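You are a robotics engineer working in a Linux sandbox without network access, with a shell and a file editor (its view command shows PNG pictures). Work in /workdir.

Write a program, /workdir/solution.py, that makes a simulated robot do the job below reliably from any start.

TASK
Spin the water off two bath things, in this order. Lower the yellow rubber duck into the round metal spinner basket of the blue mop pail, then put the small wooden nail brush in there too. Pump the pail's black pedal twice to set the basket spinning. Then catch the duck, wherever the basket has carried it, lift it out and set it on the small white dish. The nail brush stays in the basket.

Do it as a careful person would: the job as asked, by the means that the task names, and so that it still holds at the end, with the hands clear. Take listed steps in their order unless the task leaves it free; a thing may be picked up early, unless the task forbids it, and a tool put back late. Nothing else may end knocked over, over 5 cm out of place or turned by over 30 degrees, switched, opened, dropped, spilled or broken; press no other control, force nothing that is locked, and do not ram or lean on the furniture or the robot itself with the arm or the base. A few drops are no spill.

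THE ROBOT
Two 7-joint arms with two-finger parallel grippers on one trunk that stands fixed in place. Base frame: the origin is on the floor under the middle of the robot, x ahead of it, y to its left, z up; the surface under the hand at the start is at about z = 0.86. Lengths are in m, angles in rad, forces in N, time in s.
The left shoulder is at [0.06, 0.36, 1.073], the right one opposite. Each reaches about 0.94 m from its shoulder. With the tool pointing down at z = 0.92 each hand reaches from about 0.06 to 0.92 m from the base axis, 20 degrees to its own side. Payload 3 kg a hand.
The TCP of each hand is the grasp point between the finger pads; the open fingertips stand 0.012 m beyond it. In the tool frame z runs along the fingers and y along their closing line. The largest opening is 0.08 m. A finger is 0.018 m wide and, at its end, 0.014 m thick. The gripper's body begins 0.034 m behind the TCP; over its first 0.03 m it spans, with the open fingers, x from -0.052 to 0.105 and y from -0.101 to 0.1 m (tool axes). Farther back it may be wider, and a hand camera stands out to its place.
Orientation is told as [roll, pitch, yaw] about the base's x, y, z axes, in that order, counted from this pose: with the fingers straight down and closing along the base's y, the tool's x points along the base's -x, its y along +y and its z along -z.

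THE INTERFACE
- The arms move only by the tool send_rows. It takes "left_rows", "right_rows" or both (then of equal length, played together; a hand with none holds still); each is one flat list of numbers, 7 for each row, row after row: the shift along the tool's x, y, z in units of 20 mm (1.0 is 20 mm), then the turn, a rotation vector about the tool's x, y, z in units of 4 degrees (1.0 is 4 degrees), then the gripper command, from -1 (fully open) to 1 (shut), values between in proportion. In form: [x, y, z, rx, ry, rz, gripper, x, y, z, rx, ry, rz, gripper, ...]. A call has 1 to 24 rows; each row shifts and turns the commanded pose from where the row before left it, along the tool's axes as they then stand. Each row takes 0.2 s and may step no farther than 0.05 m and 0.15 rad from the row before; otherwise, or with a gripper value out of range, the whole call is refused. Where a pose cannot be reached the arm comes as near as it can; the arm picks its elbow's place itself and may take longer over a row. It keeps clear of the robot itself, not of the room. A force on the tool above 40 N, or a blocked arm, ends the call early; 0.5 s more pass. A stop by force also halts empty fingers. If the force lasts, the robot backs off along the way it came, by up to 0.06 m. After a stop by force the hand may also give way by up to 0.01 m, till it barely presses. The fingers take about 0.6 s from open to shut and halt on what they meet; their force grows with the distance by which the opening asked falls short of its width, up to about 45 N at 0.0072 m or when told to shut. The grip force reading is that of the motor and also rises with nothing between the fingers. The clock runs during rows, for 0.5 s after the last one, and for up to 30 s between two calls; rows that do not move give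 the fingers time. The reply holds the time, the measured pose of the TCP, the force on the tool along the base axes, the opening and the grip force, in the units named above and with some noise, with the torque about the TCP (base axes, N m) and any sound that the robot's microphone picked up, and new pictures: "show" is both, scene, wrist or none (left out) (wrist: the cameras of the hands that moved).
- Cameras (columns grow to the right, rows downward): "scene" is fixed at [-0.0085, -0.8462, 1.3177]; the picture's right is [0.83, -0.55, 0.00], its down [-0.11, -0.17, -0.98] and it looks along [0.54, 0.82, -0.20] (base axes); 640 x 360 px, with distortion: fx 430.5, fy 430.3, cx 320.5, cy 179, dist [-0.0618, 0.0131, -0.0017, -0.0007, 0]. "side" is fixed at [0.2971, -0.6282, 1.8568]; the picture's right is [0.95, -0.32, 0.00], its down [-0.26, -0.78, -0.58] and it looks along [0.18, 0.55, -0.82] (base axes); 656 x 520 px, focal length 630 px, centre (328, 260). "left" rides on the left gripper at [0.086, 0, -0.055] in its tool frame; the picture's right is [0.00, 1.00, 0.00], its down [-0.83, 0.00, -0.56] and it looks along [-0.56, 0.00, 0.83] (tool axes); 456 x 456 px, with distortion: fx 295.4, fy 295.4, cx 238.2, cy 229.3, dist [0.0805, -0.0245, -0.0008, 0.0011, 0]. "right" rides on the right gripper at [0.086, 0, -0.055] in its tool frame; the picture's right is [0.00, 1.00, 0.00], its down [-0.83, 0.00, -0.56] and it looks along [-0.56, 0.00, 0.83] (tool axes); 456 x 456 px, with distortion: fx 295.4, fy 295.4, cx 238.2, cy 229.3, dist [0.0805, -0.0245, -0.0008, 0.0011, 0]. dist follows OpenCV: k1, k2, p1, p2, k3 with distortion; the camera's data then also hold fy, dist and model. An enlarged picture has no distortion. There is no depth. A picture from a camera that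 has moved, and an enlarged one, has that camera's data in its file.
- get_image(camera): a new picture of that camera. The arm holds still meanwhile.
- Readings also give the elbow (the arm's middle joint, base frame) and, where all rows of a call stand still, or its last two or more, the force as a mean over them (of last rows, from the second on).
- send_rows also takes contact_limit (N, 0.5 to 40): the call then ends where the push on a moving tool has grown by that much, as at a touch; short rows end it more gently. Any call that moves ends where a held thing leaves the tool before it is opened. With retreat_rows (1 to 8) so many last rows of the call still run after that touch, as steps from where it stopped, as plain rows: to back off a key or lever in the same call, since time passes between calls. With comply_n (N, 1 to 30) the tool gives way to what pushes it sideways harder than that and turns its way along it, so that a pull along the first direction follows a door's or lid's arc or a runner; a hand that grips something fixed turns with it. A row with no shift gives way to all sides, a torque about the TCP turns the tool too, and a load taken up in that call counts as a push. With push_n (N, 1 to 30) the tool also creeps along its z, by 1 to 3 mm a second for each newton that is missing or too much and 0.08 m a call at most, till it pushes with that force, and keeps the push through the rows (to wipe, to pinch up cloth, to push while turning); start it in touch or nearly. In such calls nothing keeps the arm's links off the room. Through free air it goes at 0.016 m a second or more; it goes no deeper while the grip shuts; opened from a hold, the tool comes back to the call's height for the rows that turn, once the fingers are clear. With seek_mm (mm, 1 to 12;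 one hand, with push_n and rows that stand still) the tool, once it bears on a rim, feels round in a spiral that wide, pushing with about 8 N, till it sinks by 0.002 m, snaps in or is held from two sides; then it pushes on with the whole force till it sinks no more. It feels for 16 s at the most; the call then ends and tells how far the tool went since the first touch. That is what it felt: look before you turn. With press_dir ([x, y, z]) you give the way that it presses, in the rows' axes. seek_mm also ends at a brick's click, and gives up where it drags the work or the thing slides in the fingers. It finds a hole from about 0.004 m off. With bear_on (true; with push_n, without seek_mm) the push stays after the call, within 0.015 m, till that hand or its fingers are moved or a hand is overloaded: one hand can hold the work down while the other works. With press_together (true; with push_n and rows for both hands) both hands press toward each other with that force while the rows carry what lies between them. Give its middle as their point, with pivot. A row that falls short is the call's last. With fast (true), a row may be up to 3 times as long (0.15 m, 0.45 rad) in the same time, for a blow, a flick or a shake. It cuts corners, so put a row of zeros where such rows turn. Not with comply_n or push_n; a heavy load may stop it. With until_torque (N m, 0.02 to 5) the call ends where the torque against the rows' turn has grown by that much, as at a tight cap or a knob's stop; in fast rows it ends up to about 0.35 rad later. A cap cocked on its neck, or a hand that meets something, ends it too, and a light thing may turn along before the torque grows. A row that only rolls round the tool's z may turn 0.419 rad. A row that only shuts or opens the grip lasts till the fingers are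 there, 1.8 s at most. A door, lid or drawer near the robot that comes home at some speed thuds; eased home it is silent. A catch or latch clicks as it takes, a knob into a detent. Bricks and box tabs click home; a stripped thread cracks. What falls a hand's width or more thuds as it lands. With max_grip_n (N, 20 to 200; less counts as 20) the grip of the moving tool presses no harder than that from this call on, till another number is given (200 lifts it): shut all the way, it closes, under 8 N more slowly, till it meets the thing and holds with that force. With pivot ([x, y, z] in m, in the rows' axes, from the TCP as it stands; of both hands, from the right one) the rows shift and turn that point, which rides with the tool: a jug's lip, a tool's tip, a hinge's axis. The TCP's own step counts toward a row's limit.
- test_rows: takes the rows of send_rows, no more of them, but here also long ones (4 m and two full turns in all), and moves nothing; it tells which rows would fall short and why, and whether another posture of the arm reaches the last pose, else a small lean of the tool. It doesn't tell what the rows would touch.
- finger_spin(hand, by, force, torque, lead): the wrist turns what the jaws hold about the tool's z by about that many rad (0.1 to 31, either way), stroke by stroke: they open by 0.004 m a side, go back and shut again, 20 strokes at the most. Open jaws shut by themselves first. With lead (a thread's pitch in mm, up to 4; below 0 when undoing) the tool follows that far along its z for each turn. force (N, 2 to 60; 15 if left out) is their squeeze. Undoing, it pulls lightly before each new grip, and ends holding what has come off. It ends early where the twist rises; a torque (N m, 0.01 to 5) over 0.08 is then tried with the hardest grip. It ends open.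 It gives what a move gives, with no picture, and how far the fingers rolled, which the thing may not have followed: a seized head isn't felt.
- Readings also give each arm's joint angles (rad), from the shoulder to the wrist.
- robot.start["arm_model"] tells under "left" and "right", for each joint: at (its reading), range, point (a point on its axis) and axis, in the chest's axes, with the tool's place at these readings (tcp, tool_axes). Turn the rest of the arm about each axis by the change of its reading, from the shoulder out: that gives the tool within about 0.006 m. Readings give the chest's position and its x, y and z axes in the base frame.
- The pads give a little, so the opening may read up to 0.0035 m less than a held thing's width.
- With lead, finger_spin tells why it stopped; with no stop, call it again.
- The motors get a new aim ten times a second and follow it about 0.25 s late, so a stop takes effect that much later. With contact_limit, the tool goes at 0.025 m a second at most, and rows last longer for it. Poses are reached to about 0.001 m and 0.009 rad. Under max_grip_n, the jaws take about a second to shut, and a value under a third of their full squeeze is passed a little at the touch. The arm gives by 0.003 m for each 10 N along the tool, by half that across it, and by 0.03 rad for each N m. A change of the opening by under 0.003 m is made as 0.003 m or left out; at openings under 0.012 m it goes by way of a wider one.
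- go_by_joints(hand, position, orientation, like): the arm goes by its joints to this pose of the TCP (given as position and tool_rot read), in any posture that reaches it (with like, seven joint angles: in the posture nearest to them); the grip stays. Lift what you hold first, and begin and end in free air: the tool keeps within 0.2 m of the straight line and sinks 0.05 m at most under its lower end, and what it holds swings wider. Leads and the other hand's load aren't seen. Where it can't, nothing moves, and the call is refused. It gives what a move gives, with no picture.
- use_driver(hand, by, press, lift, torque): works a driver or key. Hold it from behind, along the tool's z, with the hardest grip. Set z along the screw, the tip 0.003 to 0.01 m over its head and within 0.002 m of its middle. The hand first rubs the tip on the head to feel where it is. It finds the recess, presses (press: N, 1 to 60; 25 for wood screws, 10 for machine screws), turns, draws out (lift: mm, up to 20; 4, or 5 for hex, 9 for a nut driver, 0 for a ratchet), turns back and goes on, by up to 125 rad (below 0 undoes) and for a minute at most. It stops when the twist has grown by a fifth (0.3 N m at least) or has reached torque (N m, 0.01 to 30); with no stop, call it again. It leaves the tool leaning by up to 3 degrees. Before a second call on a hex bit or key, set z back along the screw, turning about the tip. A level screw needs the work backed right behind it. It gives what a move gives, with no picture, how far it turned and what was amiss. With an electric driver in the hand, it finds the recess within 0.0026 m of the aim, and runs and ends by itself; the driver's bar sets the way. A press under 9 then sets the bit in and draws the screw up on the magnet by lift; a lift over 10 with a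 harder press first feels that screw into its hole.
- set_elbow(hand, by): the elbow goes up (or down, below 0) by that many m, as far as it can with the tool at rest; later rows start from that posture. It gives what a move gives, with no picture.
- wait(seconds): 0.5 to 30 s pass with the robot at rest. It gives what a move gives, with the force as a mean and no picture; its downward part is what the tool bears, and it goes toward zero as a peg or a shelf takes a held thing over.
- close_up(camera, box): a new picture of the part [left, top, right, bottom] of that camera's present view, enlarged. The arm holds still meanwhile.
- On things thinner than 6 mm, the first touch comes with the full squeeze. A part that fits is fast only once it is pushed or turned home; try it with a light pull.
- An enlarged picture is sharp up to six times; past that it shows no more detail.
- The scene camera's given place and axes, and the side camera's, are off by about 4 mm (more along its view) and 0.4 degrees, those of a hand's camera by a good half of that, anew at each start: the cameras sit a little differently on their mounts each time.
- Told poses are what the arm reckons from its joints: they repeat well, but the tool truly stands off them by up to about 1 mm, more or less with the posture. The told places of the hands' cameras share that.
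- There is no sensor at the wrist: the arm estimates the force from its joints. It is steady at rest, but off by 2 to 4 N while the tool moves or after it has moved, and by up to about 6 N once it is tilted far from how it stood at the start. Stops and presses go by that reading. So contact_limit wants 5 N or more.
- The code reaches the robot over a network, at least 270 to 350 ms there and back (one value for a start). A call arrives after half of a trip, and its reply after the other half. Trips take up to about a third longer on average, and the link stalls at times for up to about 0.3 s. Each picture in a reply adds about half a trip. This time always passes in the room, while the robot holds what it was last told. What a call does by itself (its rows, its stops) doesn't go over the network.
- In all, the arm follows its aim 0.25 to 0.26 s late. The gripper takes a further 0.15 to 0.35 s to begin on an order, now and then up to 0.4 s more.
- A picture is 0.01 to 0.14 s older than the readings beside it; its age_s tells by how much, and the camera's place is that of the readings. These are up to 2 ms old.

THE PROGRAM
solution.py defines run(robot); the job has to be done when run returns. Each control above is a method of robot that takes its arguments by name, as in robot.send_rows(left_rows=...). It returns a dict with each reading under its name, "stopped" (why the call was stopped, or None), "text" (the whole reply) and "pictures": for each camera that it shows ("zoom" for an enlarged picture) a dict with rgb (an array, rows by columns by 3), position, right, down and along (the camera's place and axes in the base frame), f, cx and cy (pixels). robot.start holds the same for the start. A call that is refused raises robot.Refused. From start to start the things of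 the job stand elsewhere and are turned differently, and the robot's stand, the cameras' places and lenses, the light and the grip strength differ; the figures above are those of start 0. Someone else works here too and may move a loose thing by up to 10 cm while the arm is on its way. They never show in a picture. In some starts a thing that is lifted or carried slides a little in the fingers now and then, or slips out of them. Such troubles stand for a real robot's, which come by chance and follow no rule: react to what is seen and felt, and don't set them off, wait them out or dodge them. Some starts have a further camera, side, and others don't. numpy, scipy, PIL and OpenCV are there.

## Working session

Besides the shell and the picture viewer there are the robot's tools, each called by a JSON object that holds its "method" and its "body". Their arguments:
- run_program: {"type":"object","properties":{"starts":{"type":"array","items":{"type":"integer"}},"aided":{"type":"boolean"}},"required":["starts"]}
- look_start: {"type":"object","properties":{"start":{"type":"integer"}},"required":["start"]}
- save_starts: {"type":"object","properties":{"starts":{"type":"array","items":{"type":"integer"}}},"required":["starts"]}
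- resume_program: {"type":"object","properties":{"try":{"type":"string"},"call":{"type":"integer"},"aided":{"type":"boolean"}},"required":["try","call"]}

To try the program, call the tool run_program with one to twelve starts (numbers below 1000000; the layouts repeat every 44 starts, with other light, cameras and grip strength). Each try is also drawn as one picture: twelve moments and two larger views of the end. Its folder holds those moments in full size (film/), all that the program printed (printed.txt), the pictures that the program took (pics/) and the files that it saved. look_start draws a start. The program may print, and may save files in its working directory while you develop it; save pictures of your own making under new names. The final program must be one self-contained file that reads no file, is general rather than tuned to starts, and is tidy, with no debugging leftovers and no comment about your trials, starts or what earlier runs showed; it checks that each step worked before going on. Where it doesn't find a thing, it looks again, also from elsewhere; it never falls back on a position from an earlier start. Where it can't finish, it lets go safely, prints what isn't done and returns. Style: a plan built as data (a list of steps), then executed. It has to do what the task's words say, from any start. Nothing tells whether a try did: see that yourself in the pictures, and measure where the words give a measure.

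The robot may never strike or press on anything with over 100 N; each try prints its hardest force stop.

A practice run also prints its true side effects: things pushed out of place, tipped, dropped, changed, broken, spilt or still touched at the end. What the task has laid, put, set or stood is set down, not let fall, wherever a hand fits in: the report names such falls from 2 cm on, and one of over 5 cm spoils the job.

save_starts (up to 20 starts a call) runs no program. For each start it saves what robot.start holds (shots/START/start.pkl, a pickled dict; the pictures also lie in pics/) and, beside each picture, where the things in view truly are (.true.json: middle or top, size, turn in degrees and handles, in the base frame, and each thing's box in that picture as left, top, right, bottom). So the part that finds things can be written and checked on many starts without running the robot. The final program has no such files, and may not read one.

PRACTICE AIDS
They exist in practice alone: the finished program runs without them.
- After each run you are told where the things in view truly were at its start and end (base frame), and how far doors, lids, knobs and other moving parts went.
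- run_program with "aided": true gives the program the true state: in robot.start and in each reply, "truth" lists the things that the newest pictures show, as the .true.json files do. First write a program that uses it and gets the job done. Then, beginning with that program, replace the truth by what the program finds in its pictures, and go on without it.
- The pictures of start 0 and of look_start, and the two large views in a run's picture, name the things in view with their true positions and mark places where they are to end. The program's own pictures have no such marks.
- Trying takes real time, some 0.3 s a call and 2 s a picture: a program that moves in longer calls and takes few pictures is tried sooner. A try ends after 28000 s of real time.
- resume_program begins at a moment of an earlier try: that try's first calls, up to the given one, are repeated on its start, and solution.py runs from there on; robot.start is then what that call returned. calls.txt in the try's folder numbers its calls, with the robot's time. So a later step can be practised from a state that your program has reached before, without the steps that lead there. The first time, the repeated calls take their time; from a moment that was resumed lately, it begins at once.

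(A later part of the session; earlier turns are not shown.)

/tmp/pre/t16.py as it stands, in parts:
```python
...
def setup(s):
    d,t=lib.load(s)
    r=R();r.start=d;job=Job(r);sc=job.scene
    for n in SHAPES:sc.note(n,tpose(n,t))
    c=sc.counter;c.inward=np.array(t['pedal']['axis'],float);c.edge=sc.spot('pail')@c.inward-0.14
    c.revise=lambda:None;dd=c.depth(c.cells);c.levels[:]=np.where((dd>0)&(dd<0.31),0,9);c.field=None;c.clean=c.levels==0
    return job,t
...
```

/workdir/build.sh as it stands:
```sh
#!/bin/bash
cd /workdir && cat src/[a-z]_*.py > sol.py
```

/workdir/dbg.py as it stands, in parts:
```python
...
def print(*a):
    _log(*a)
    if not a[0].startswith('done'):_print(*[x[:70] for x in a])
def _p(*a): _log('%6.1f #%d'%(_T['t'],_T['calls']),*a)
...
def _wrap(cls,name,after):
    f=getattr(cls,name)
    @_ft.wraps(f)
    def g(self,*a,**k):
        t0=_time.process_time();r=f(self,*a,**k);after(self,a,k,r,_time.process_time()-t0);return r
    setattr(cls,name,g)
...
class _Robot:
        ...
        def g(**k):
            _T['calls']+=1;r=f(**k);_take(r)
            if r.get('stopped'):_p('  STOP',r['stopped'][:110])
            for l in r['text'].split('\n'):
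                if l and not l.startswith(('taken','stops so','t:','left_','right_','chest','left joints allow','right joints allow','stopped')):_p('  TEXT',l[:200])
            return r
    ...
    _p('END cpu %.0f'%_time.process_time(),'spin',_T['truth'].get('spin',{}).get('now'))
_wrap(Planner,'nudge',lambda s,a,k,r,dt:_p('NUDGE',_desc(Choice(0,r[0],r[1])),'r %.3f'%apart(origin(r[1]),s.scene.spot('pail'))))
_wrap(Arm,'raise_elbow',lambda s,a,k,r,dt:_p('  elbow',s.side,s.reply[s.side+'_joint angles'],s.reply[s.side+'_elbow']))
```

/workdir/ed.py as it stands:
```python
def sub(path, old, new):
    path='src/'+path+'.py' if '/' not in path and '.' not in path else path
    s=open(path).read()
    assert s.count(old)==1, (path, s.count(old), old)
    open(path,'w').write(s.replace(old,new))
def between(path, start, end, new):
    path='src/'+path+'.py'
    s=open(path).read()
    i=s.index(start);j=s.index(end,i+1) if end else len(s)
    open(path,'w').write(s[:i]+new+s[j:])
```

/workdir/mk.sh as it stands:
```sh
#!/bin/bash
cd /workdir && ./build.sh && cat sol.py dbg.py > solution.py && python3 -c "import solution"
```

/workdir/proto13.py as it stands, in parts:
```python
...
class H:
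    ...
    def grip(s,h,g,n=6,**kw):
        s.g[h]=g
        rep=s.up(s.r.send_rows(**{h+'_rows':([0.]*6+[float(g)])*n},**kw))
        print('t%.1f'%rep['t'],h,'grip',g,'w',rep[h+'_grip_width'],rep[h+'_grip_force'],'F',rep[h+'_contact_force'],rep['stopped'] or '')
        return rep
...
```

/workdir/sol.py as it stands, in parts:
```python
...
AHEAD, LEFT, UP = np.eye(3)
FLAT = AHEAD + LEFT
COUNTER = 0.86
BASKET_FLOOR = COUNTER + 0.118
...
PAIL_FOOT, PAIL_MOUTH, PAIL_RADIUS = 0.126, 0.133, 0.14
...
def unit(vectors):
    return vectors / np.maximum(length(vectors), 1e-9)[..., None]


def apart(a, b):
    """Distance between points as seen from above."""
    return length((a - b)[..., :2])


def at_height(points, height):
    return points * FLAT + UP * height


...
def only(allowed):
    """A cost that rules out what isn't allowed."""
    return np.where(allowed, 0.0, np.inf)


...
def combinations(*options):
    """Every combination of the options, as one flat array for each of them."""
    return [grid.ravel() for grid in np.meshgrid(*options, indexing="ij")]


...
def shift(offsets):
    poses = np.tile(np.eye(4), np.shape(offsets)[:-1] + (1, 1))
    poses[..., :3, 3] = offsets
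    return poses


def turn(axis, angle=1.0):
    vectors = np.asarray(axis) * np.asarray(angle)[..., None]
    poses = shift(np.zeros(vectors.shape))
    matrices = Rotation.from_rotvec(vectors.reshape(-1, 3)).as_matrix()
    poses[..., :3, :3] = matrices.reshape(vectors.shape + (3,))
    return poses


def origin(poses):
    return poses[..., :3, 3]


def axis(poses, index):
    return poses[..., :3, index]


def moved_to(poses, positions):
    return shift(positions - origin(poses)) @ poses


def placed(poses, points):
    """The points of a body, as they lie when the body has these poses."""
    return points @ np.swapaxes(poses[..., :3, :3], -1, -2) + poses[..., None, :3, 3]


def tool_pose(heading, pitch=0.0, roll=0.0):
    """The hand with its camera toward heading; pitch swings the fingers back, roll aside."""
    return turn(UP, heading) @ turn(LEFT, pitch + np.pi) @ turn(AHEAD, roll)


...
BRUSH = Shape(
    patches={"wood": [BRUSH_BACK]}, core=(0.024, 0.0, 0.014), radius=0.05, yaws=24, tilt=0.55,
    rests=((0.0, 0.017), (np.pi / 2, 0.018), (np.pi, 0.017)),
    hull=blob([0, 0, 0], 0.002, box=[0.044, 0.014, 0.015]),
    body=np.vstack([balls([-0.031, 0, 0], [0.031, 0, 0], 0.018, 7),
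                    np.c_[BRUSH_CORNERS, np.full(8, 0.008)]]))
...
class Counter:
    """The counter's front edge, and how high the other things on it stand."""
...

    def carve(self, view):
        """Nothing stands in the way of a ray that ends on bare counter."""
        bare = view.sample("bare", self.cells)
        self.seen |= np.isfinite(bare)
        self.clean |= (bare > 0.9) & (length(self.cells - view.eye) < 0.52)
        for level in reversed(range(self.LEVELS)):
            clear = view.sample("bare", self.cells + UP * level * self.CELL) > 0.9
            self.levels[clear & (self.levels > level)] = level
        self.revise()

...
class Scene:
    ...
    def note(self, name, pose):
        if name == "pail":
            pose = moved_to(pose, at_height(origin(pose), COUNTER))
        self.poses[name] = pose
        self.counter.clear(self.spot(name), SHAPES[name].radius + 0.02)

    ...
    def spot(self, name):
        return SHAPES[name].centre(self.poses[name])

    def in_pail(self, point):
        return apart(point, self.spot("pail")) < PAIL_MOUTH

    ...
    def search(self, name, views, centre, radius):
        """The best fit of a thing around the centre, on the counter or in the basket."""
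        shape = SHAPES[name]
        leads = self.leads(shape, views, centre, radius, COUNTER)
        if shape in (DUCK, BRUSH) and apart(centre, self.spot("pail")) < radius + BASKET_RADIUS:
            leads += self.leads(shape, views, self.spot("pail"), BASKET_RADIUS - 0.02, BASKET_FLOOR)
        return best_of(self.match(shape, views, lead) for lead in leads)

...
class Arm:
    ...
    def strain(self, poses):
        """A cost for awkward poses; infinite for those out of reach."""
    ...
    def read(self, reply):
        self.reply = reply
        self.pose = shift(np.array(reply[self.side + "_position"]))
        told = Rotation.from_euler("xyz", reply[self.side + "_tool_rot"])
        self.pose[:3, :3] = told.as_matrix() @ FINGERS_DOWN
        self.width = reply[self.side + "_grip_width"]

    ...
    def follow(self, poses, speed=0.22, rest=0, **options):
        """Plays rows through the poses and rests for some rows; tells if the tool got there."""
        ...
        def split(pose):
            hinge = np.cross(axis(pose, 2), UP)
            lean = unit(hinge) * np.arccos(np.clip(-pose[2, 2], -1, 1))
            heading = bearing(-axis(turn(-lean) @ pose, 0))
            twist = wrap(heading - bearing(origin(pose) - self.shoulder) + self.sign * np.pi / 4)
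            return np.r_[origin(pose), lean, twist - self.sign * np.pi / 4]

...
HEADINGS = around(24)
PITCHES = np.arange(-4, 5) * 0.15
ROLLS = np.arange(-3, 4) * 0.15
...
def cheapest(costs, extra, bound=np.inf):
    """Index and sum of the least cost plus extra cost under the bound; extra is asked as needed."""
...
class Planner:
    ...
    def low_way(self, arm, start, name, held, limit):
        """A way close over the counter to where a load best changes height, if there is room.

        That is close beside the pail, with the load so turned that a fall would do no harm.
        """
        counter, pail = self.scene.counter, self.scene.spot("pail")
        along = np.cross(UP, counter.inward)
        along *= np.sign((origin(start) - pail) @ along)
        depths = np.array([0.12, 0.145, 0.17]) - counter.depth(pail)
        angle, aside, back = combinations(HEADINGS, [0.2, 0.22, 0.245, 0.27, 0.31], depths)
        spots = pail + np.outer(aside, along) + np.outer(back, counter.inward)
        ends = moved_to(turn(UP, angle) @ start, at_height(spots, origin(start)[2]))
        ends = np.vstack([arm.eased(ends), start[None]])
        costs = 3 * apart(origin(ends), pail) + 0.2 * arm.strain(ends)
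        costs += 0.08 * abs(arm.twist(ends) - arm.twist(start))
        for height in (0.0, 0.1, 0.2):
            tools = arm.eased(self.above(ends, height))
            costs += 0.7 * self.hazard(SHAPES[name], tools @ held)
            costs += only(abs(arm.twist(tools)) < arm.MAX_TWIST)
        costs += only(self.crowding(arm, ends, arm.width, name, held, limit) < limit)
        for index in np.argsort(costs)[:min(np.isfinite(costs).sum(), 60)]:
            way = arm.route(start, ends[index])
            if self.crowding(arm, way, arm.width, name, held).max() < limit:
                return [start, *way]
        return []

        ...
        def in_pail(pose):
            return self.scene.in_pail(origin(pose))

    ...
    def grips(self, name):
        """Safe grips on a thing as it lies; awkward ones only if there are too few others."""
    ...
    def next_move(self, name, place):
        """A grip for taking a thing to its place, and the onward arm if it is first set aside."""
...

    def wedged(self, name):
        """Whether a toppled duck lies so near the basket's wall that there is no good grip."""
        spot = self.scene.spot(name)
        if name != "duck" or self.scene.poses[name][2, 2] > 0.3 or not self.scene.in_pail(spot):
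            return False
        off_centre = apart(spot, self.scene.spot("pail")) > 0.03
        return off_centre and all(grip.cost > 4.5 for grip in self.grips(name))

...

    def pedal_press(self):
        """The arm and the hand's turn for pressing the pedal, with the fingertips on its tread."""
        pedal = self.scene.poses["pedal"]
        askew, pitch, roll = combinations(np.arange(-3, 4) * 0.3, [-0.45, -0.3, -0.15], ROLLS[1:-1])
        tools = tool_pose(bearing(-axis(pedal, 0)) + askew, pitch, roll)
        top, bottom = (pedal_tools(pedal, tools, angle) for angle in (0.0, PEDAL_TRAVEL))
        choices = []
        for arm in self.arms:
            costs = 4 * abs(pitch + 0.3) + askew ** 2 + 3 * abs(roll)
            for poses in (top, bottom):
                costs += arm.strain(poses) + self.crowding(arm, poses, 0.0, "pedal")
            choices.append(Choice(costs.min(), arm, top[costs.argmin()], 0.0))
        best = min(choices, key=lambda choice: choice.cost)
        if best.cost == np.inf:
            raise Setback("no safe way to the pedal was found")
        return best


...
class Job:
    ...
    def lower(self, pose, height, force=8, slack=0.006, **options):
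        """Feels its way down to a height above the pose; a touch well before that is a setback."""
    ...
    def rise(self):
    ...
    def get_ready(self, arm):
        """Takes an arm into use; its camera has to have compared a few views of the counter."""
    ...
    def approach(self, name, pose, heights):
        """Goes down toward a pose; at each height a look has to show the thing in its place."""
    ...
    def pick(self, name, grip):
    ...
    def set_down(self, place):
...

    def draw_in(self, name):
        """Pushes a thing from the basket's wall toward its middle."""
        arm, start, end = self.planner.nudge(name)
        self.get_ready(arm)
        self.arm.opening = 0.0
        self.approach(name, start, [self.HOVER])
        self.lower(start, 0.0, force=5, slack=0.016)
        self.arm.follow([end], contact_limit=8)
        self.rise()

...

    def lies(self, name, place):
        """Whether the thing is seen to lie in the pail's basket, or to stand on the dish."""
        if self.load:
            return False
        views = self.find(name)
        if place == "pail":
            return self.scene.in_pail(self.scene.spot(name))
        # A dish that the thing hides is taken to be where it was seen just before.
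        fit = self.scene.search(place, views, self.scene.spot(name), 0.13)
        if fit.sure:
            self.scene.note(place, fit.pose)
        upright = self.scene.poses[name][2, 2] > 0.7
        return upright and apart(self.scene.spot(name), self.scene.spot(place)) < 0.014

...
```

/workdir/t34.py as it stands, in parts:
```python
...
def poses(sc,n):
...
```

View /workdir/view/a.png

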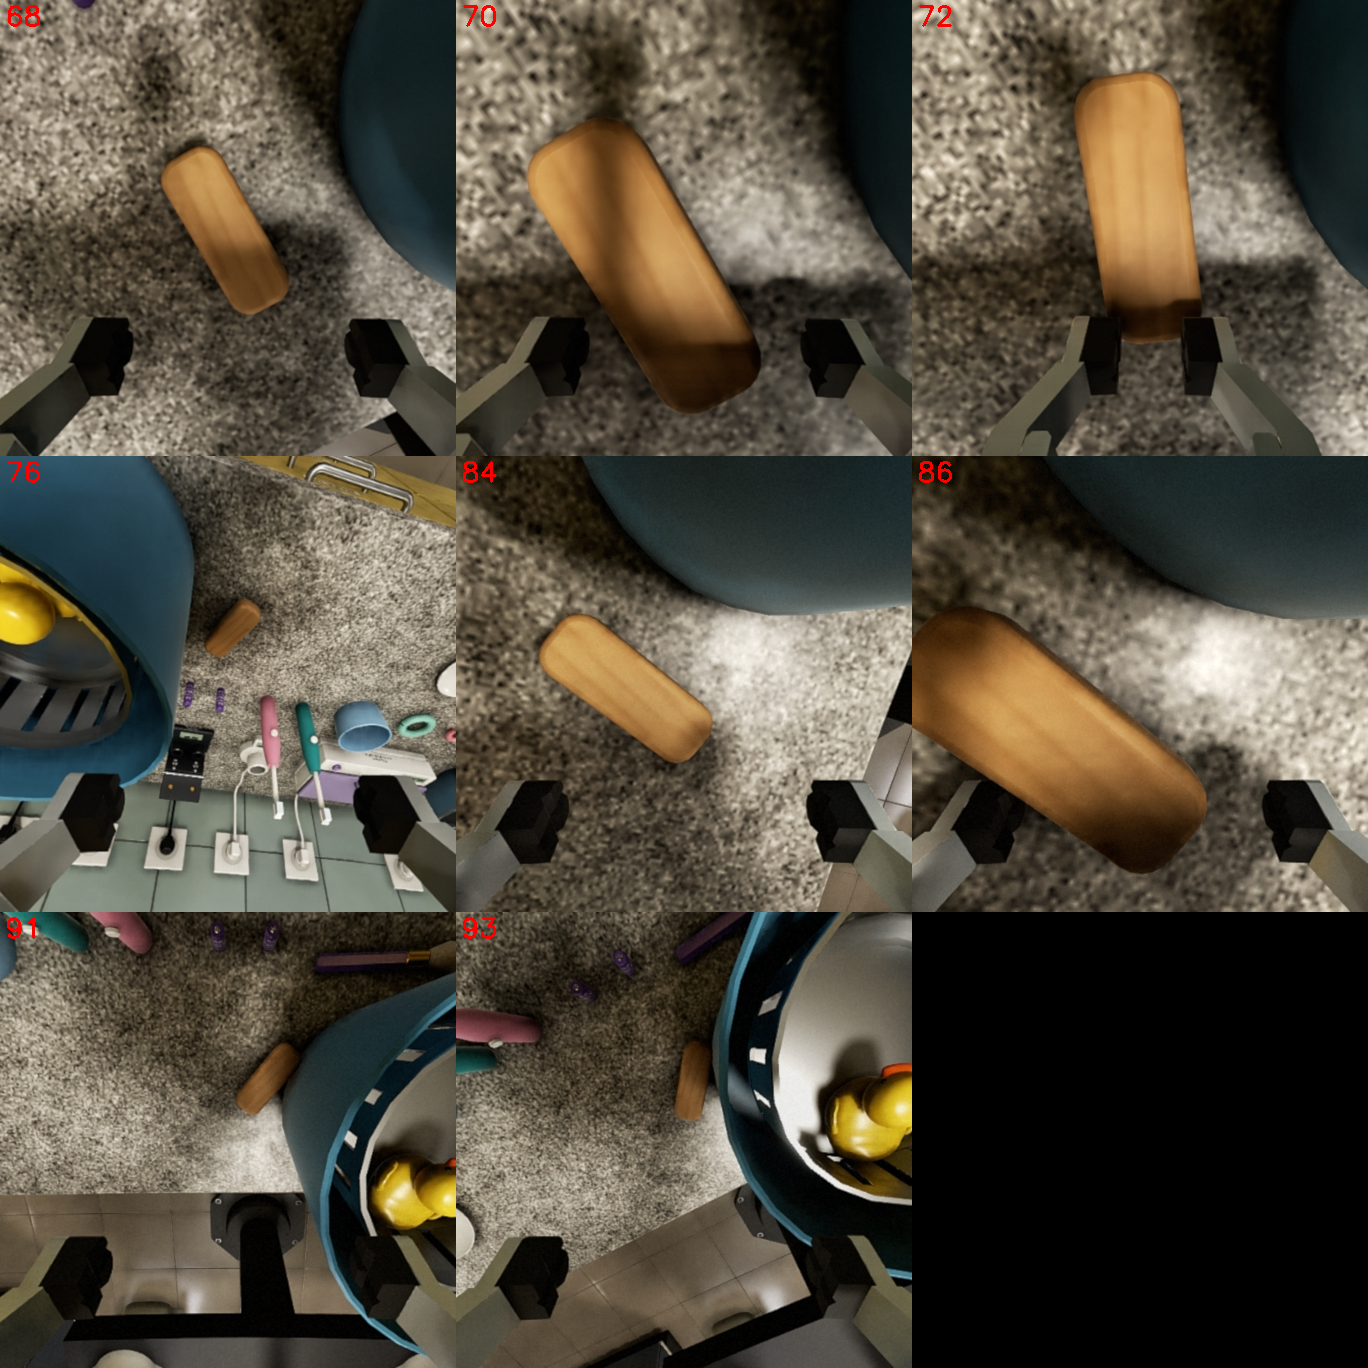

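```bash
cd /workdir; cat src/b_shapes.py | sed -n 75,140p; cat > t71.py <<'E'
import re,glob,numpy as np
rows=[]
for f in sorted(glob.glob('runs/0[34]*/log.txt')):
    L=open(f).read().split('\n');br=None;pail=None
    for i,l in enumerate(L):
        m=re.search(r'NOTE brush \((\S+) (\S+) (\S+)\) yaw (\S+)',l)
        if m:br=[float(x) for x in m.groups()]
        m=re.search(r'NOTE pail \((\S+) (\S+) (\S+)\)',l)
        if m:pail=[float(x) for x in m.groups()]
        m=re.search(r"MOVE \('brush'.*?(left|right) c(\S+) \((\S+) (\S+) (\S+)\) head (\S+) lean (\S+)",l)
        if m:
            c,x,y,z,h,lean=[float(v) for v in m.groups()[1:]]
            sk=(h-br[3]+90)%180-90;u=np.array([np.cos(np.radians(br[3])),np.sin(np.radians(br[3]))]);al=abs((np.array([x,y])-br[:2])@u)
            out='?'
            for k,l2 in enumerate(L[i+1:]):
                if 'MOVE' in l2:break
                if 'fingers (0.0,)' in l2:
                    w=l2.split()[-2];nxt=' '.join(L[i+k+2:i+k+4])
                    out='w%s '%w+('EMPTY' if "didn't close" in nxt else 'LEFT' if 'left the tool' in nxt else 'ok');break
            if abs(sk)>20 and out!='?':rows.append((round(abs(sk)),round(al,3),lean,c,out,round(np.hypot(br[0]-pail[0],br[1]-pail[1]),3),f[5:-8]))
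for r in sorted(rows):print(*r)
E
python3 t71.py
```

```text
HEAD_CENTRE = np.array([0.0162, 0.0, 0.0534])
DUCK_HEAD = blob(HEAD_CENTRE, 0.0217)
DUCK_BEAK = blob([0.0369, 0, 0.0508], [0.0067, 0.0143, 0.0045])
DUCK_BODY = np.maximum(blob([-0.0046, 0, 0.0199], [0.0354, 0.035, 0.0228]), [-1, -1, 0])
DUCK_TAIL = blob([-0.0228, 0, 0.0202], [0.0237, 0.03, 0.0164], pitch=0.68)
DUCK = Shape(
    patches={"yellow": [DUCK_HEAD, DUCK_BEAK, DUCK_BODY, DUCK_TAIL], "orange": [DUCK_BEAK]},
    core=(0.03, 0.0, 0.02), radius=0.046, yaws=24, middle=(0.0, 0.0, 0.03), tilt=0.25,
    rests=((0.0, 0.0), (1.57, 0.034), (-1.57, 0.034), (2.05, 0.044), (-2.05, 0.044)),
    hull=np.vstack([DUCK_BODY, DUCK_HEAD[::4]]), bounce=(0.9, 0.0, -3.0),
    body=np.vstack([np.r_[HEAD_CENTRE, 0.022],
                    balls([0.036, -0.007, 0.051], [0.036, 0.007, 0.051], 0.008, 2),
                    np.c_[ring(0.014, 0.021, 6) - 0.005 * AHEAD, np.full(6, 0.021)],
                    balls([-0.026, -0.01, 0.02], [-0.026, 0.01, 0.02], 0.017, 2)]))

BRUSH_BACK = blob([0, 0, 0.0065], [0.0124, 0.0124, 0.0051], box=[0.035, 0.0056, 0.0065])
BRUSH_CORNERS = np.column_stack(combinations([-0.04, 0.04], [-0.01, 0.01], [-0.01, 0.01]))
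BRUSH = Shape(
    patches={"wood": [BRUSH_BACK]}, core=(0.024, 0.0, 0.014), radius=0.05, yaws=24, tilt=0.55,
    rests=((0.0, 0.017), (np.pi / 2, 0.018), (np.pi, 0.017)),
    hull=blob([0, 0, 0], 0.002, box=[0.044, 0.014, 0.015]),
    body=np.vstack([balls([-0.031, 0, 0], [0.031, 0, 0], 0.018, 7),
                    np.c_[BRUSH_CORNERS, np.full(8, 0.008)]]))

DISH = Shape(
    patches={"white": [np.vstack([ring(0.052, 0.012, 60), ring(0.035, 0.0, 30)])]},
    core=(0.008, 0.0, 0.04), radius=0.052, weight=0.72)

PAIL_WALL = np.vstack([ring(PAIL_RADIUS, PAIL_RIM - COUNTER, 90), ring(PAIL_FOOT, 0.0, 90)])
PAIL = Shape(
    patches={"blue": [PAIL_WALL], "metal": [ring(0.1045, BASKET_RIM + 0.002 - COUNTER, 90)]},
    core=(PAIL_RIM - COUNTER, 0.125, PAIL_RADIUS), radius=0.15, step=0.008,
    slack=(0.01, 0.01, 0.004, 1e-3, 1e-3, 1e-3))

PEDAL_PLATE = blob([0.055, 0, 0.002], 0.003, box=[0.052, 0.031, 0.002])
PEDAL = Shape(
    patches={"black": [placed(shift(PEDAL_PIVOT) @ turn(LEFT, -PEDAL_SLOPE), PEDAL_PLATE)]},
    core=None, radius=0.065, middle=(0.215, 0.0, 0.095),
    slack=(0.003, 0.003, 1e-4, 1e-3, 1e-3, 0.2),
    body=np.vstack([balls([0.14, 0, z], [0.245, 0, z], 0.042, 4) for z in (0.03, 0.08)]))

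SHAPES = {"pail": PAIL, "duck": DUCK, "brush": BRUSH, "dish": DISH, "pedal": PEDAL}


@dataclass
class Fit:
    """A pose for a shape, and how well its outline then agrees with the pictures."""
    LIKELY, SURE, CLEAR = 0.12, 0.26, 0.4

    score: float = 0.0
    pose: np.ndarray = None

    @property
    def likely(self):
        return self.score > self.LIKELY

    @property
    def sure(self):
        return self.score > self.SURE


def best_of(fits):
    return max(fits, key=lambda fit: fit.score, default=Fit())


30 0.024 0.15 1.0 w0.0382 ok 0.252 044_start121
30 0.024 0.3 1.3 w0.0372 ok 0.361 042_start17
30 0.025 0.15 1.0 w0.036 LEFT 0.298 044_start113
30 0.025 0.15 1.0 w0.0379 ok 0.252 033_start77
30 0.025 0.3 1.3 w0.0336 ok 0.272 044_start148
30 0.025 0.3 1.3 w0.0354 ok 0.232 049_start139
30 0.025 0.3 1.3 w0.0358 ok 0.24 042_start21
30 0.025 0.3 1.3 w0.0364 ok 0.224 048_start134
30 0.025 0.3 1.4 w0.0359 ok 0.209 048_start128
30 0.025 0.3 1.5 w0.036 ok 0.215 033_start80
30 0.025 0.45 1.6 w0.0336 ok 0.211 044_start148
30 0.025 0.54 5.0 w0.0369 ok 0.182 049_start142
30 0.025 0.54 6.0 w0.0367 ok 0.205 048_start125
30 0.026 0.3 1.2 w0.0356 ok 0.243 032_start68
30 0.026 0.3 1.4 w0.0355 LEFT 0.212 048_start128
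30 0.026 0.45 1.7 w0.0357 ok 0.205 044_start148
30 0.032 0.45 4.7 w0.0363 LEFT 0.21 049_start143
30 0.032 0.54 5.6 w0.0342 LEFT 0.205 049_start142
45 0.025 0.15 1.4 w0.0363 ok 0.215 048_start124
45 0.025 0.3 1.7 w0.0357 ok 0.237 044_start121
45 0.025 0.45 2.0 w0.0353 ok 0.216 044_start112
45 0.025 0.45 2.2 w0.0357 ok 0.21 044_start116
45 0.025 0.45 2.6 w0.0332 ok 0.206 030_start54
45 0.026 0.15 1.8 w0.0372 ok 0.198 032_start59
45 0.032 0.45 2.9 w0.0342 ok 0.188 049_start138
45 0.032 0.45 3.2 w0.0 EMPTY 0.3 049_start138
45 0.032 0.47 4.8 w0.0 EMPTY 0.196 049_start143
```

```bash
cd /workdir; sed -i 's/if abs(sk)>20 and out/if abs(sk)<=20 and al>0.029 and out/' t71.py; python3 t71.py; cp -r src src_049; python3 -c "
from ed import *
sub('f_planner','''    costs = only(abs(skew) < 0.8) + 1.5 * abs(skew) + 6 * abs(roll) + 0.5 * (abs(along) > 0.03)
''','''    # Askew on its rounded end, the jaws would squeeze the brush out.
    at_end = abs(along) > 0.03
    costs = only(abs(skew) < np.where(at_end, 0.3, 0.8)) + 1.5 * abs(skew) + 6 * abs(roll) + at_end
''')
"; ./build.sh; cat > t72.py <<'E'
from t16 import *
# best grip cost for the brush near the pail
s=int(sys.argv[1]);job,t=setup(s);sc,pl=job.scene,job.planner
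p=sc.spot('pail');print(p)
sc.note('duck',shift(p*FLAT+np.array([-0.049,0,BASKET_FLOOR])))
for b in (60,75,90,110,130):
  for r in (0.15,0.17,0.19,0.21):
    out=''
    for rel in range(0,180,20):
        d=axis(turn(UP,np.radians(b)),0)
        pose=shift(p*FLAT+r*d+UP*(COUNTER+0.017))@turn(UP,np.radians(b+rel))
        if (apart(placed(pose,BRUSH.body[:,:3]),p)-BRUSH.body[:,3]).min()<PAIL_FOOT: out+='    -';continue
        sc.poses['brush']=pose
        out+='%5.1f'%min((g.cost for g in pl.grips('brush')),default=np.inf)
    print(b,r,out,flush=True)
E
(python3 t72.py 11 > o1.txt &  python3 t72.py 35 > o2.txt; wait); paste o1.txt o2.txt
```

```text
0 0.032 0.15 0.7 w0.0353 ok 0.338 044_start115
0 0.032 0.15 0.8 w0.0352 ok 0.447 030_start49
0 0.032 0.15 0.8 w0.0354 ok 0.447 049_start137
0 0.032 0.3 0.8 w0.0355 ok 0.328 033_start78
0 0.032 0.45 1.0 w0.0353 ok 0.431 033_start85
0 0.032 0.45 1.1 w0.0354 ok 0.297 049_start137
0 0.032 0.45 1.1 w0.0355 ok 0.388 048_start129
0 0.032 0.45 1.7 w0.0352 ok 0.249 049_start138
0 0.032 0.45 2.2 w0.0355 ok 0.186 048_start128
0 0.033 0.0 0.6 w0.0354 ok 0.233 033_start76
0 0.033 0.15 0.7 w0.0354 ok 0.491 042_start9
0 0.033 0.45 1.8 w0.0352 ok 0.252 049_start138
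15 0.032 0.15 1.6 w0.0351 ok 0.412 049_start138
15 0.032 0.45 2.5 w0.0349 ok 0.37 049_start138
[ 0.73 -0.1   0.86]	[ 0.48 -0.15  0.86]
60 0.15     -    -    -    -  inf  inf    -    -    -	60 0.15     -    -    -    -  inf  inf    -    -    -
60 0.17     -    -  inf  inf  inf  inf  inf  inf    -	60 0.17     -    -  inf  inf  inf  inf  inf  inf    -
60 0.19   inf  inf  inf  inf  inf  inf  inf  inf  inf	60 0.19   inf  inf  inf  inf 38.1  inf  inf  inf  inf
60 0.21   inf  inf  inf  inf  inf  inf  inf  inf  inf	60 0.21   inf  inf  inf  inf 37.9  inf  inf  inf  inf
75 0.15     -    -    -    -  inf  inf    -    -    -	75 0.15     -    -    -    -  inf  inf    -    -    -
75 0.17     -    -  6.6  8.2  inf  inf  inf  8.8    -	75 0.17     -    -  5.2  5.4 38.4 40.6  9.4  7.5    -
75 0.19   3.9  2.7  2.9  3.7  4.8  6.2  6.3  5.0  5.1	75 0.19   3.1  2.0  2.0  2.7  4.1  4.8  4.5  4.0  4.5
75 0.21   3.7  1.7  1.4  1.9  3.3  4.2  4.1  3.7  4.2	75 0.21   2.9  1.8  0.9  1.5  2.1  3.3  3.2  3.1  2.9
90 0.15     -    -    -    -  inf  inf    -    -    -	90 0.15     -    -    -    -  inf  inf    -    -    -
90 0.17     -    -  2.2  2.7  4.6  inf  6.8  6.1    -	90 0.17     -    -  3.6  4.6  7.9  7.8  5.5  5.1    -
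90 0.19   0.8  0.8  1.1  1.8  2.0  4.4  3.4  1.9  1.0	90 0.19   1.2  1.5  1.5  2.0  3.3  3.9  2.5  1.7  1.4
90 0.21   0.8  0.6  0.5  0.4  1.6  2.3  1.7  1.0  0.9	90 0.21   0.7  0.8  0.3  0.6  1.1  2.1  1.6  0.8  0.8
110 0.15     -    -    -    -  8.3  inf    -    -    -	110 0.15     -    -    -    -  inf  inf    -    -    -
110 0.17     -    -  1.3  2.1  3.6  5.3  4.9  3.7    -	110 0.17     -    -  2.5  3.9  5.5  5.5  5.4  3.9    -
110 0.19   0.2  0.2  0.2  0.9  1.5  3.1  1.7  0.9  0.6	110 0.19   0.0  0.0  0.3  1.1  1.7  2.7  1.9  0.3  0.0
110 0.21   0.0  0.0  0.0  0.4  1.1  1.8  1.1  0.3  0.1	110 0.21   0.0  0.0  0.0  0.4  1.2  1.2  0.4  0.0  0.0
130 0.15     -    -    -    -  8.7  9.2    -    -    -	130 0.15     -    -    -    -  8.7  9.5    -    -    -
130 0.17     -    -  1.3  1.9  3.5  3.4  2.0  1.4    -	130 0.17     -    -  1.8  2.0  3.9  4.0  1.9  1.8    -
130 0.19   0.0  0.0  0.2  0.8  1.5  1.5  0.9  0.2  0.0	130 0.19   0.1  0.1  0.4  1.1  1.6  1.5  1.0  0.3  0.0
130 0.21   0.0  0.0  0.1  0.5  1.1  1.1  0.4  0.0  0.0	130 0.21   0.0  0.1  0.2  0.6  1.2  1.2  0.5  0.1  0.0
```

```bash
cd /workdir; cat > t73.py <<'E'
import re,glob,numpy as np
from collections import Counter
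rows=[];n=0;slips=Counter()
for f in sorted(glob.glob('runs/0[34]*/log.txt')):
    L=open(f).read().split('\n');pail=None;why=None;n+=1
    for i,l in enumerate(L):
        m=re.search(r'NOTE pail \((\S+) (\S+) (\S+)\)',l)
        if m:pail=np.array([float(x) for x in m.groups()])
        if 'trying again' in l:why=l.split(': ',1)[1][:60];step=l.split(':')[0]
        m=re.search(r'NOTE (brush|duck) \((\S+) (\S+) (\S+)\) yaw (\S+) up (\S+)',l)
        if m and why and m[1] in step:
            x,y,z,yaw,up=[float(v) for v in m.groups()[1:]];d=np.array([x,y])-pail[:2];r=np.hypot(*d);b=np.degrees(np.arctan2(d[1],d[0]))
            kind='slip' if 'slip' in why or 'left the' in why or 'held thing' in why else 'moved' if 'no longer' in why else 'other'
            slips[m[1],kind,'in' if r<0.13 else 'out', 'up' if up>0.7 else 'lying']+=1
            if 0.13<r<0.2 and kind!='other':rows.append((m[1],round(r,3),round(b),round((yaw-b)%180),up,kind,f[5:-8]))
            why=None
print(n,'runs');[print(k,v) for k,v in sorted(slips.items())]
for r in sorted(rows):print(*r)
E
python3 t73.py
```

```text
80 runs
('brush', 'moved', 'out', 'lying') 10
('brush', 'moved', 'out', 'up') 8
('brush', 'other', 'in', 'up') 1
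('brush', 'other', 'out', 'lying') 4
('brush', 'other', 'out', 'up') 15
('brush', 'slip', 'out', 'lying') 10
('brush', 'slip', 'out', 'up') 16
('duck', 'moved', 'in', 'lying') 2
('duck', 'moved', 'out', 'up') 12
('duck', 'other', 'in', 'lying') 27
('duck', 'other', 'in', 'up') 7
('duck', 'slip', 'in', 'up') 8
('duck', 'slip', 'out', 'lying') 2
('duck', 'slip', 'out', 'up') 11
brush 0.182 62 88 1.0 slip 049_start142
brush 0.186 46 139 -1.0 slip 048_start128
brush 0.196 77 79 1.0 slip 049_start143
```

```bash
cd /workdir; python3 - <<'E'
from ed import *
between('f_planner','    def wedged(self, name):','    def pedal_press(self):','''    def pushes(self, spot):
        """Starts, ends and costs of strokes from behind a thing toward the basket's middle."""
        pail = at_height(self.scene.spot("pail"), BASKET_FLOOR)
        outward = unit((spot - pail) * FLAT)
        heading, pitch, roll, spoke, height = combinations(
            HEADINGS, PITCHES, ROLLS, [0.066, 0.072, 0.078, 0.084], [0.06, 0.066, 0.072])
        spots = pail + np.outer(spoke, outward) + np.outer(height, UP)
        tools = moved_to(tool_pose(heading, pitch, roll), spots)
        ends = moved_to(tools, pail + 0.03 * outward + 0.063 * UP)
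        return tools, ends, only(spoke > apart(spot, pail) + 0.015) + 200 * height

    def drags(self, brush):
        """The same for strokes that bear on the brush and draw it away from the pail's foot."""
        counter, pail = self.scene.counter, self.scene.spot("pail")
        heading, pitch, roll, along = combinations(HEADINGS, PITCHES, ROLLS, [-0.025, 0, 0.025])
        tools = tool_pose(heading, pitch, roll)
        tops = origin(brush) + np.outer(along, axis(brush, 0)) + 0.018 * UP
        tools = moved_to(tools, tops - 0.012 * axis(tools, 2))
        goal = pail + 0.27 * counter.toward(origin(brush) - pail)
        ends = shift(0.07 * unit((goal - origin(brush)) * FLAT)) @ tools
        return tools, ends, 3 * abs(roll) + 20 * abs(along)

    def nudge(self, name):
        """An arm and a stroke of its shut fingers, for a thing too near a wall for a good grip."""
        pose, spot = self.scene.poses[name], self.scene.spot(name)
        spoke, inside = apart(spot, self.scene.spot("pail")), self.scene.in_pail(spot)
        if name == "duck" and inside and spoke > 0.03 and pose[2, 2] < 0.3:
            (tools, ends, costs), bearable, touched = self.pushes(spot), 4.5, None
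        elif name == "brush" and not inside and spoke < 0.2:
            (tools, ends, costs), bearable, touched = self.drags(pose), 6.5, name
        else:
            return None
        if any(grip.cost < bearable for grip in self.grips(name)):
            return None
        least, plan = np.inf, None
        for arm in self.arms:
            def crowding(some, _):
                return (self.crowding(arm, tools[some], 0.0, touched)
                        + self.crowding(arm, ends[some], 0.0, name))

            best, least = cheapest(costs + arm.strain(tools) + arm.strain(ends), crowding, least)
            plan = plan if best is None else (arm, tools[best], ends[best])
        return plan

''')
sub('f_planner','''        along = np.cross(UP, counter.inward)
        along *= np.sign((origin(start) - pail) @ along)
''','''        along = counter.toward(origin(start) - pail)
''')
sub('d_scene','''    def carve(self, view):''','''    def toward(self, way):
        """Of the two directions along the front edge, the one nearer to the way."""
        along = np.cross(UP, self.inward)
        return along if way @ along > 0 else -along

    def carve(self, view):''')
between('g_job','    def draw_in(self, name):','    def lies(self, name, place):','''    def nudge(self, name, arm, start, end):
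        """Slides a thing away from a wall, to where it can be gripped."""
        self.get_ready(arm)
        self.arm.opening = 0.0
        self.approach(name, start, [self.HOVER])
        self.lower(start, 0.0, force=5, slack=0.016)
        if self.scene.in_pail(origin(start)):
            self.arm.follow([end], contact_limit=8)
        else:
            self.arm.follow([self.arm.pose], rest=4, push_n=6)
            self.arm.follow([end], speed=0.04, push_n=6)
        self.rise()

    def carry(self, name, place):
        if not self.load:
            stroke = self.planner.nudge(name)
            if stroke:
                self.nudge(name, *stroke)
                return
            grip, self.onward = self.planner.next_move(name, place)
            self.pick(name, grip)
        self.set_down(place)

''')
s=open('dbg.py').read()
s=s.replace("""_wrap(Planner,'nudge',lambda s,a,k,r,dt:_p('NUDGE',""","""_wrap(Planner,'nudge',lambda s,a,k,r,dt:r and _p('NUDGE',""")
open('dbg.py','w').write(s)
E
./mk.sh; cat > t74.py <<'E'
from t16 import *
s=int(sys.argv[1]);job,t=setup(s);sc,pl=job.scene,job.planner
p=sc.spot('pail');print(p)
sc.note('duck',shift(p*FLAT+np.array([-0.049,0,BASKET_FLOOR])))
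for b in (60,67,75,90,110,130):
  for r in (0.148,0.16,0.175,0.19):
    out=''
    for rel in range(0,180,22):
        d=axis(turn(UP,np.radians(b)),0)
        pose=shift(p*FLAT+r*d+UP*(COUNTER+0.017))@turn(UP,np.radians(b+rel))
        if (apart(placed(pose,BRUSH.body[:,:3]),p)-BRUSH.body[:,3]).min()<PAIL_FOOT: out+='      -';continue
        sc.poses['brush']=pose
        c=min((g.cost for g in pl.grips('brush')),default=np.inf)
        n=pl.nudge('brush')
        if n:
            a,st,en=n;out+=' D%s%4.1f'%(a.side[0],pl.crowding(a,st[None],0.0,'brush')[0]+a.strain(st))
        else: out+='%7.1f'%c
    print(b,'%.3f'%r,out,flush=True)
E
(python3 t74.py 11 > o1.txt &  python3 t74.py 35 > o2.txt; wait); paste o1.txt o2.txt
```

```text
[ 0.73 -0.1   0.86]	[ 0.48 -0.15  0.86]
60 0.148       -      -      -      -    inf      -      -      -      -	60 0.148       -      -      -      - Dr 4.0      -      -      -      -
60 0.160       -      -      - Dl 4.3 Dl35.4    inf      -      -      -	60 0.160       -      -      - Dr 4.1 Dr 3.0 Dr34.2      -      -      -
60 0.175     inf    inf Dl35.1 Dl 3.7 Dl 3.7 Dl 4.7    inf    inf    inf	60 0.175     inf Dr 2.9 Dr 1.9 Dr 2.5 Dr 2.8 Dr 4.5 Dr 3.9    inf    inf
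60 0.190     inf Dl 3.6 Dl 2.7 Dl 3.1 Dl 3.1 Dl 4.0    inf    inf    inf	60 0.190  Dr34.8 Dr 3.4 Dr 2.0 Dr 1.6 Dr 1.7 Dr 2.4 Dr 4.1 Dr34.8 Dr34.8
67 0.148       -      -      -      - Dl34.4      -      -      -      -	67 0.148       -      -      -      - Dr 3.0      -      -      -      -
67 0.160       -      -      - Dl 1.9 Dl 2.3 Dl34.1      -      -      -	67 0.160       -      -      - Dr 1.5 Dr 2.4 Dr 2.8      -      -      -
67 0.175       - Dl 1.8 Dl 1.4 Dl 1.4 Dl 2.3 Dl 2.0 Dl 3.4 Dl 4.3 Dl 3.2	67 0.175       - Dr 1.2 Dl 1.4    5.4 Dr 1.5 Dr 1.5 Dr 2.0 Dr 2.4 Dr 1.5
67 0.190  Dl 1.7 Dl 1.5    6.5    5.2 Dl 1.9 Dl 2.4 Dl 1.8 Dl 3.3 Dl 1.8	67 0.190  Dl 1.4 Dl 1.0    4.6    4.5    5.5    5.7 Dr 2.2 Dr 2.2 Dl 1.4
75 0.148       -      -      -      - Dl 3.2      -      -      -      -	75 0.148       -      -      -      - Dl 1.9      -      -      -      -
75 0.160       -      -      - Dl 1.6 Dl 1.7 Dl 2.9      -      -      -	75 0.160       -      -      - Dl 0.9 Dl 1.0 Dl 1.8      -      -      -
75 0.175     6.2    5.6    5.3 Dl 1.3 Dl 1.3 Dl 1.9 Dl 2.7 Dl 2.7    6.4	75 0.175     5.0    4.3    4.3    5.2 Dl 0.8 Dl 0.9 Dr 1.7    6.3    5.4
75 0.190     3.9    2.6    3.0    3.9    5.6    6.0    5.8    5.0    4.7	75 0.190     3.1    2.1    2.0    3.4    4.3    4.6    4.6    4.4    3.6
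90 0.148       -      -      -      - Dl 2.1      -      -      -      -	90 0.148       -      -      -      - Dl 1.6      -      -      -      -
90 0.160       -      -      -    5.3 Dl 1.7 Dl 1.7      -      -      -	90 0.160       -      -      - Dl 0.7 Dl 0.8 Dl 0.8      -      -      -
90 0.175     3.0    2.8    1.4    2.7    3.8 Dl 1.2    4.9    4.0    3.0	90 0.175     3.9    2.4    3.1    4.9    5.4    5.0    4.2    3.0    3.4
90 0.190     0.8    0.9    1.2    1.6    2.5    3.9    2.4    1.2    0.9	90 0.190     1.2    1.5    1.7    2.4    3.7    3.2    1.8    0.9    1.3
110 0.148       -      -      -      - Dl 1.4      -      -      -      -	110 0.148       -      -      -      - Dl 1.7      -      -      -      -
110 0.160       -      -      -    4.4 Dl 0.9 Dl 0.9      -      -      -	110 0.160       -      -      -    6.3 Dl 0.9 Dl 0.9      -      -      -
110 0.175     1.2    0.9    0.9    1.8    2.9    3.8    3.1    1.7    1.4	110 0.175     0.9    1.1    1.7    2.8    4.6    4.8    3.1    1.6    0.9
110 0.190     0.2    0.2    0.3    1.0    1.8    2.2    1.3    0.8    0.3	110 0.190     0.0    0.0    0.4    1.3    2.7    2.1    0.8    0.0    0.0
130 0.148       -      -      -      - Dl 1.7      -      -      -      -	130 0.148       -      -      -      - Dl 1.5      -      -      -      -
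130 0.160       -      -      -    4.2 Dl 1.1    4.5      -      -      -	130 0.160       -      -      -    4.5 Dl 1.1    4.6      -      -      -
130 0.175       -    0.9    0.7    1.7    2.8    1.9    1.0    0.8    0.9	130 0.175     1.4    1.2    0.9    2.2    2.8    2.0    1.0    1.0    1.4
130 0.190     0.0    0.0    0.3    1.0    1.7    1.1    0.4    0.0    0.0	130 0.190     0.1    0.1    0.5    1.2    1.9    1.1    0.4    0.0    0.1
```

```bash
cd /workdir; python3 - <<'E'
from ed import *
sub('f_planner','''        elif name == "brush" and not inside and spoke < 0.2:''','''        elif name == "brush" and not inside:''')
sub('f_planner','''"""The same for strokes that bear on the brush and draw it away from the pail's foot."""''','''"""The same for strokes that bear on the brush and draw it out onto open counter."""''')
E
./mk.sh; sed -n 60,70p runs/049_start143/calls.txt | cut -c1-140
```

```text
60 241.4 s send_rows
61 245.5 s send_rows
62 251.1 s send_rows
63 253.7 s send_rows
64 259.3 s send_rows
65 264.1 s send_rows
66 269.6 s send_rows
67 276.4 s send_rows
68 283.6 s send_rows
69 286.1 s send_rows
70 293.4 s send_rows
```

{"method": "resume_program", "body": {"try": "049_start143", "call": 66, "aided": true}}

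```text
start 143: the program ran to its end; ended at 740 s after 127 calls; force stops 0; side effects: none; picture: runs/050_start143/film.png
truly, at the start (base frame, m): rubber duck middle [0.754, 0.224, 0.898], turned -22.0 degrees; mop spinner basket top [0.73, -0.1, 0.978], turned 1.0 degrees; nail brush middle [0.765, 0.107, 0.877], turned 178.0 degrees; mop pail pedal middle [0.73, -0.317, 0.956], turned to -0.0 degrees (shut 0.0, open 42.0); tablet dish middle [0.767, 0.491, 0.867], turned -38.0 degrees; mop spinner basket middle [0.73, -0.1, 1.001], turned to 1.3 degrees (shut 0.0, open 360.0)
truly, at the end (base frame, m): rubber duck middle [0.768, 0.49, 0.902], turned 123.0 degrees; mop spinner basket top [0.729, -0.1, 0.978], turned 27.0 degrees; nail brush middle [0.769, -0.07, 0.995], turned -115.0 degrees; mop pail pedal middle [0.731, -0.317, 0.956], turned to -0.0 degrees (shut 0.0, open 42.0); tablet dish middle [0.767, 0.491, 0.867], turned -38.0 degrees
truly, parts that move: mop pail pedal turns from 0 (shut) to 42 (open) degrees: -0 at the start, -0 to 42 on the way, -0 at the end; mop spinner basket turns from 0 (shut) to 360 (open) degrees: 1.3 at the start, 1.2 to 1616.5 on the way, 1616.5 at the end; toothbrush button slides from 0 (shut) to 4 (open) mm: -0 at the start, -0 to -0 on the way, -0 at the end; brush washer switch slides from 0 (shut) to 14 (open) mm: 0 at the start, 0 to 0 on the way, 0 at the end; steriliser start button slides from 0 (shut) to 4 (open) mm: -0 at the start, -0 to -0 on the way, -0 at the end; steriliser lid turns from 0 (shut) to 100 (open) degrees: -0 at the start, -0 to -0 on the way, -0 at the end; nail polish drawer slides from 0 (shut) to 370 (open) mm: 0 at the start, 0 to 0 on the way, 0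 at the end; battery drawer slides from 0 (shut) to 370 (open) mm: 0 at the start, 0 to 0 on the way, 0 at the end
put the brush into the basket: the hand met something on its way down;
pump the pedal twice and let the basket spin: the pedal was not found;
pump the pedal twice and let the basket spin: no safe way to the pedal
```

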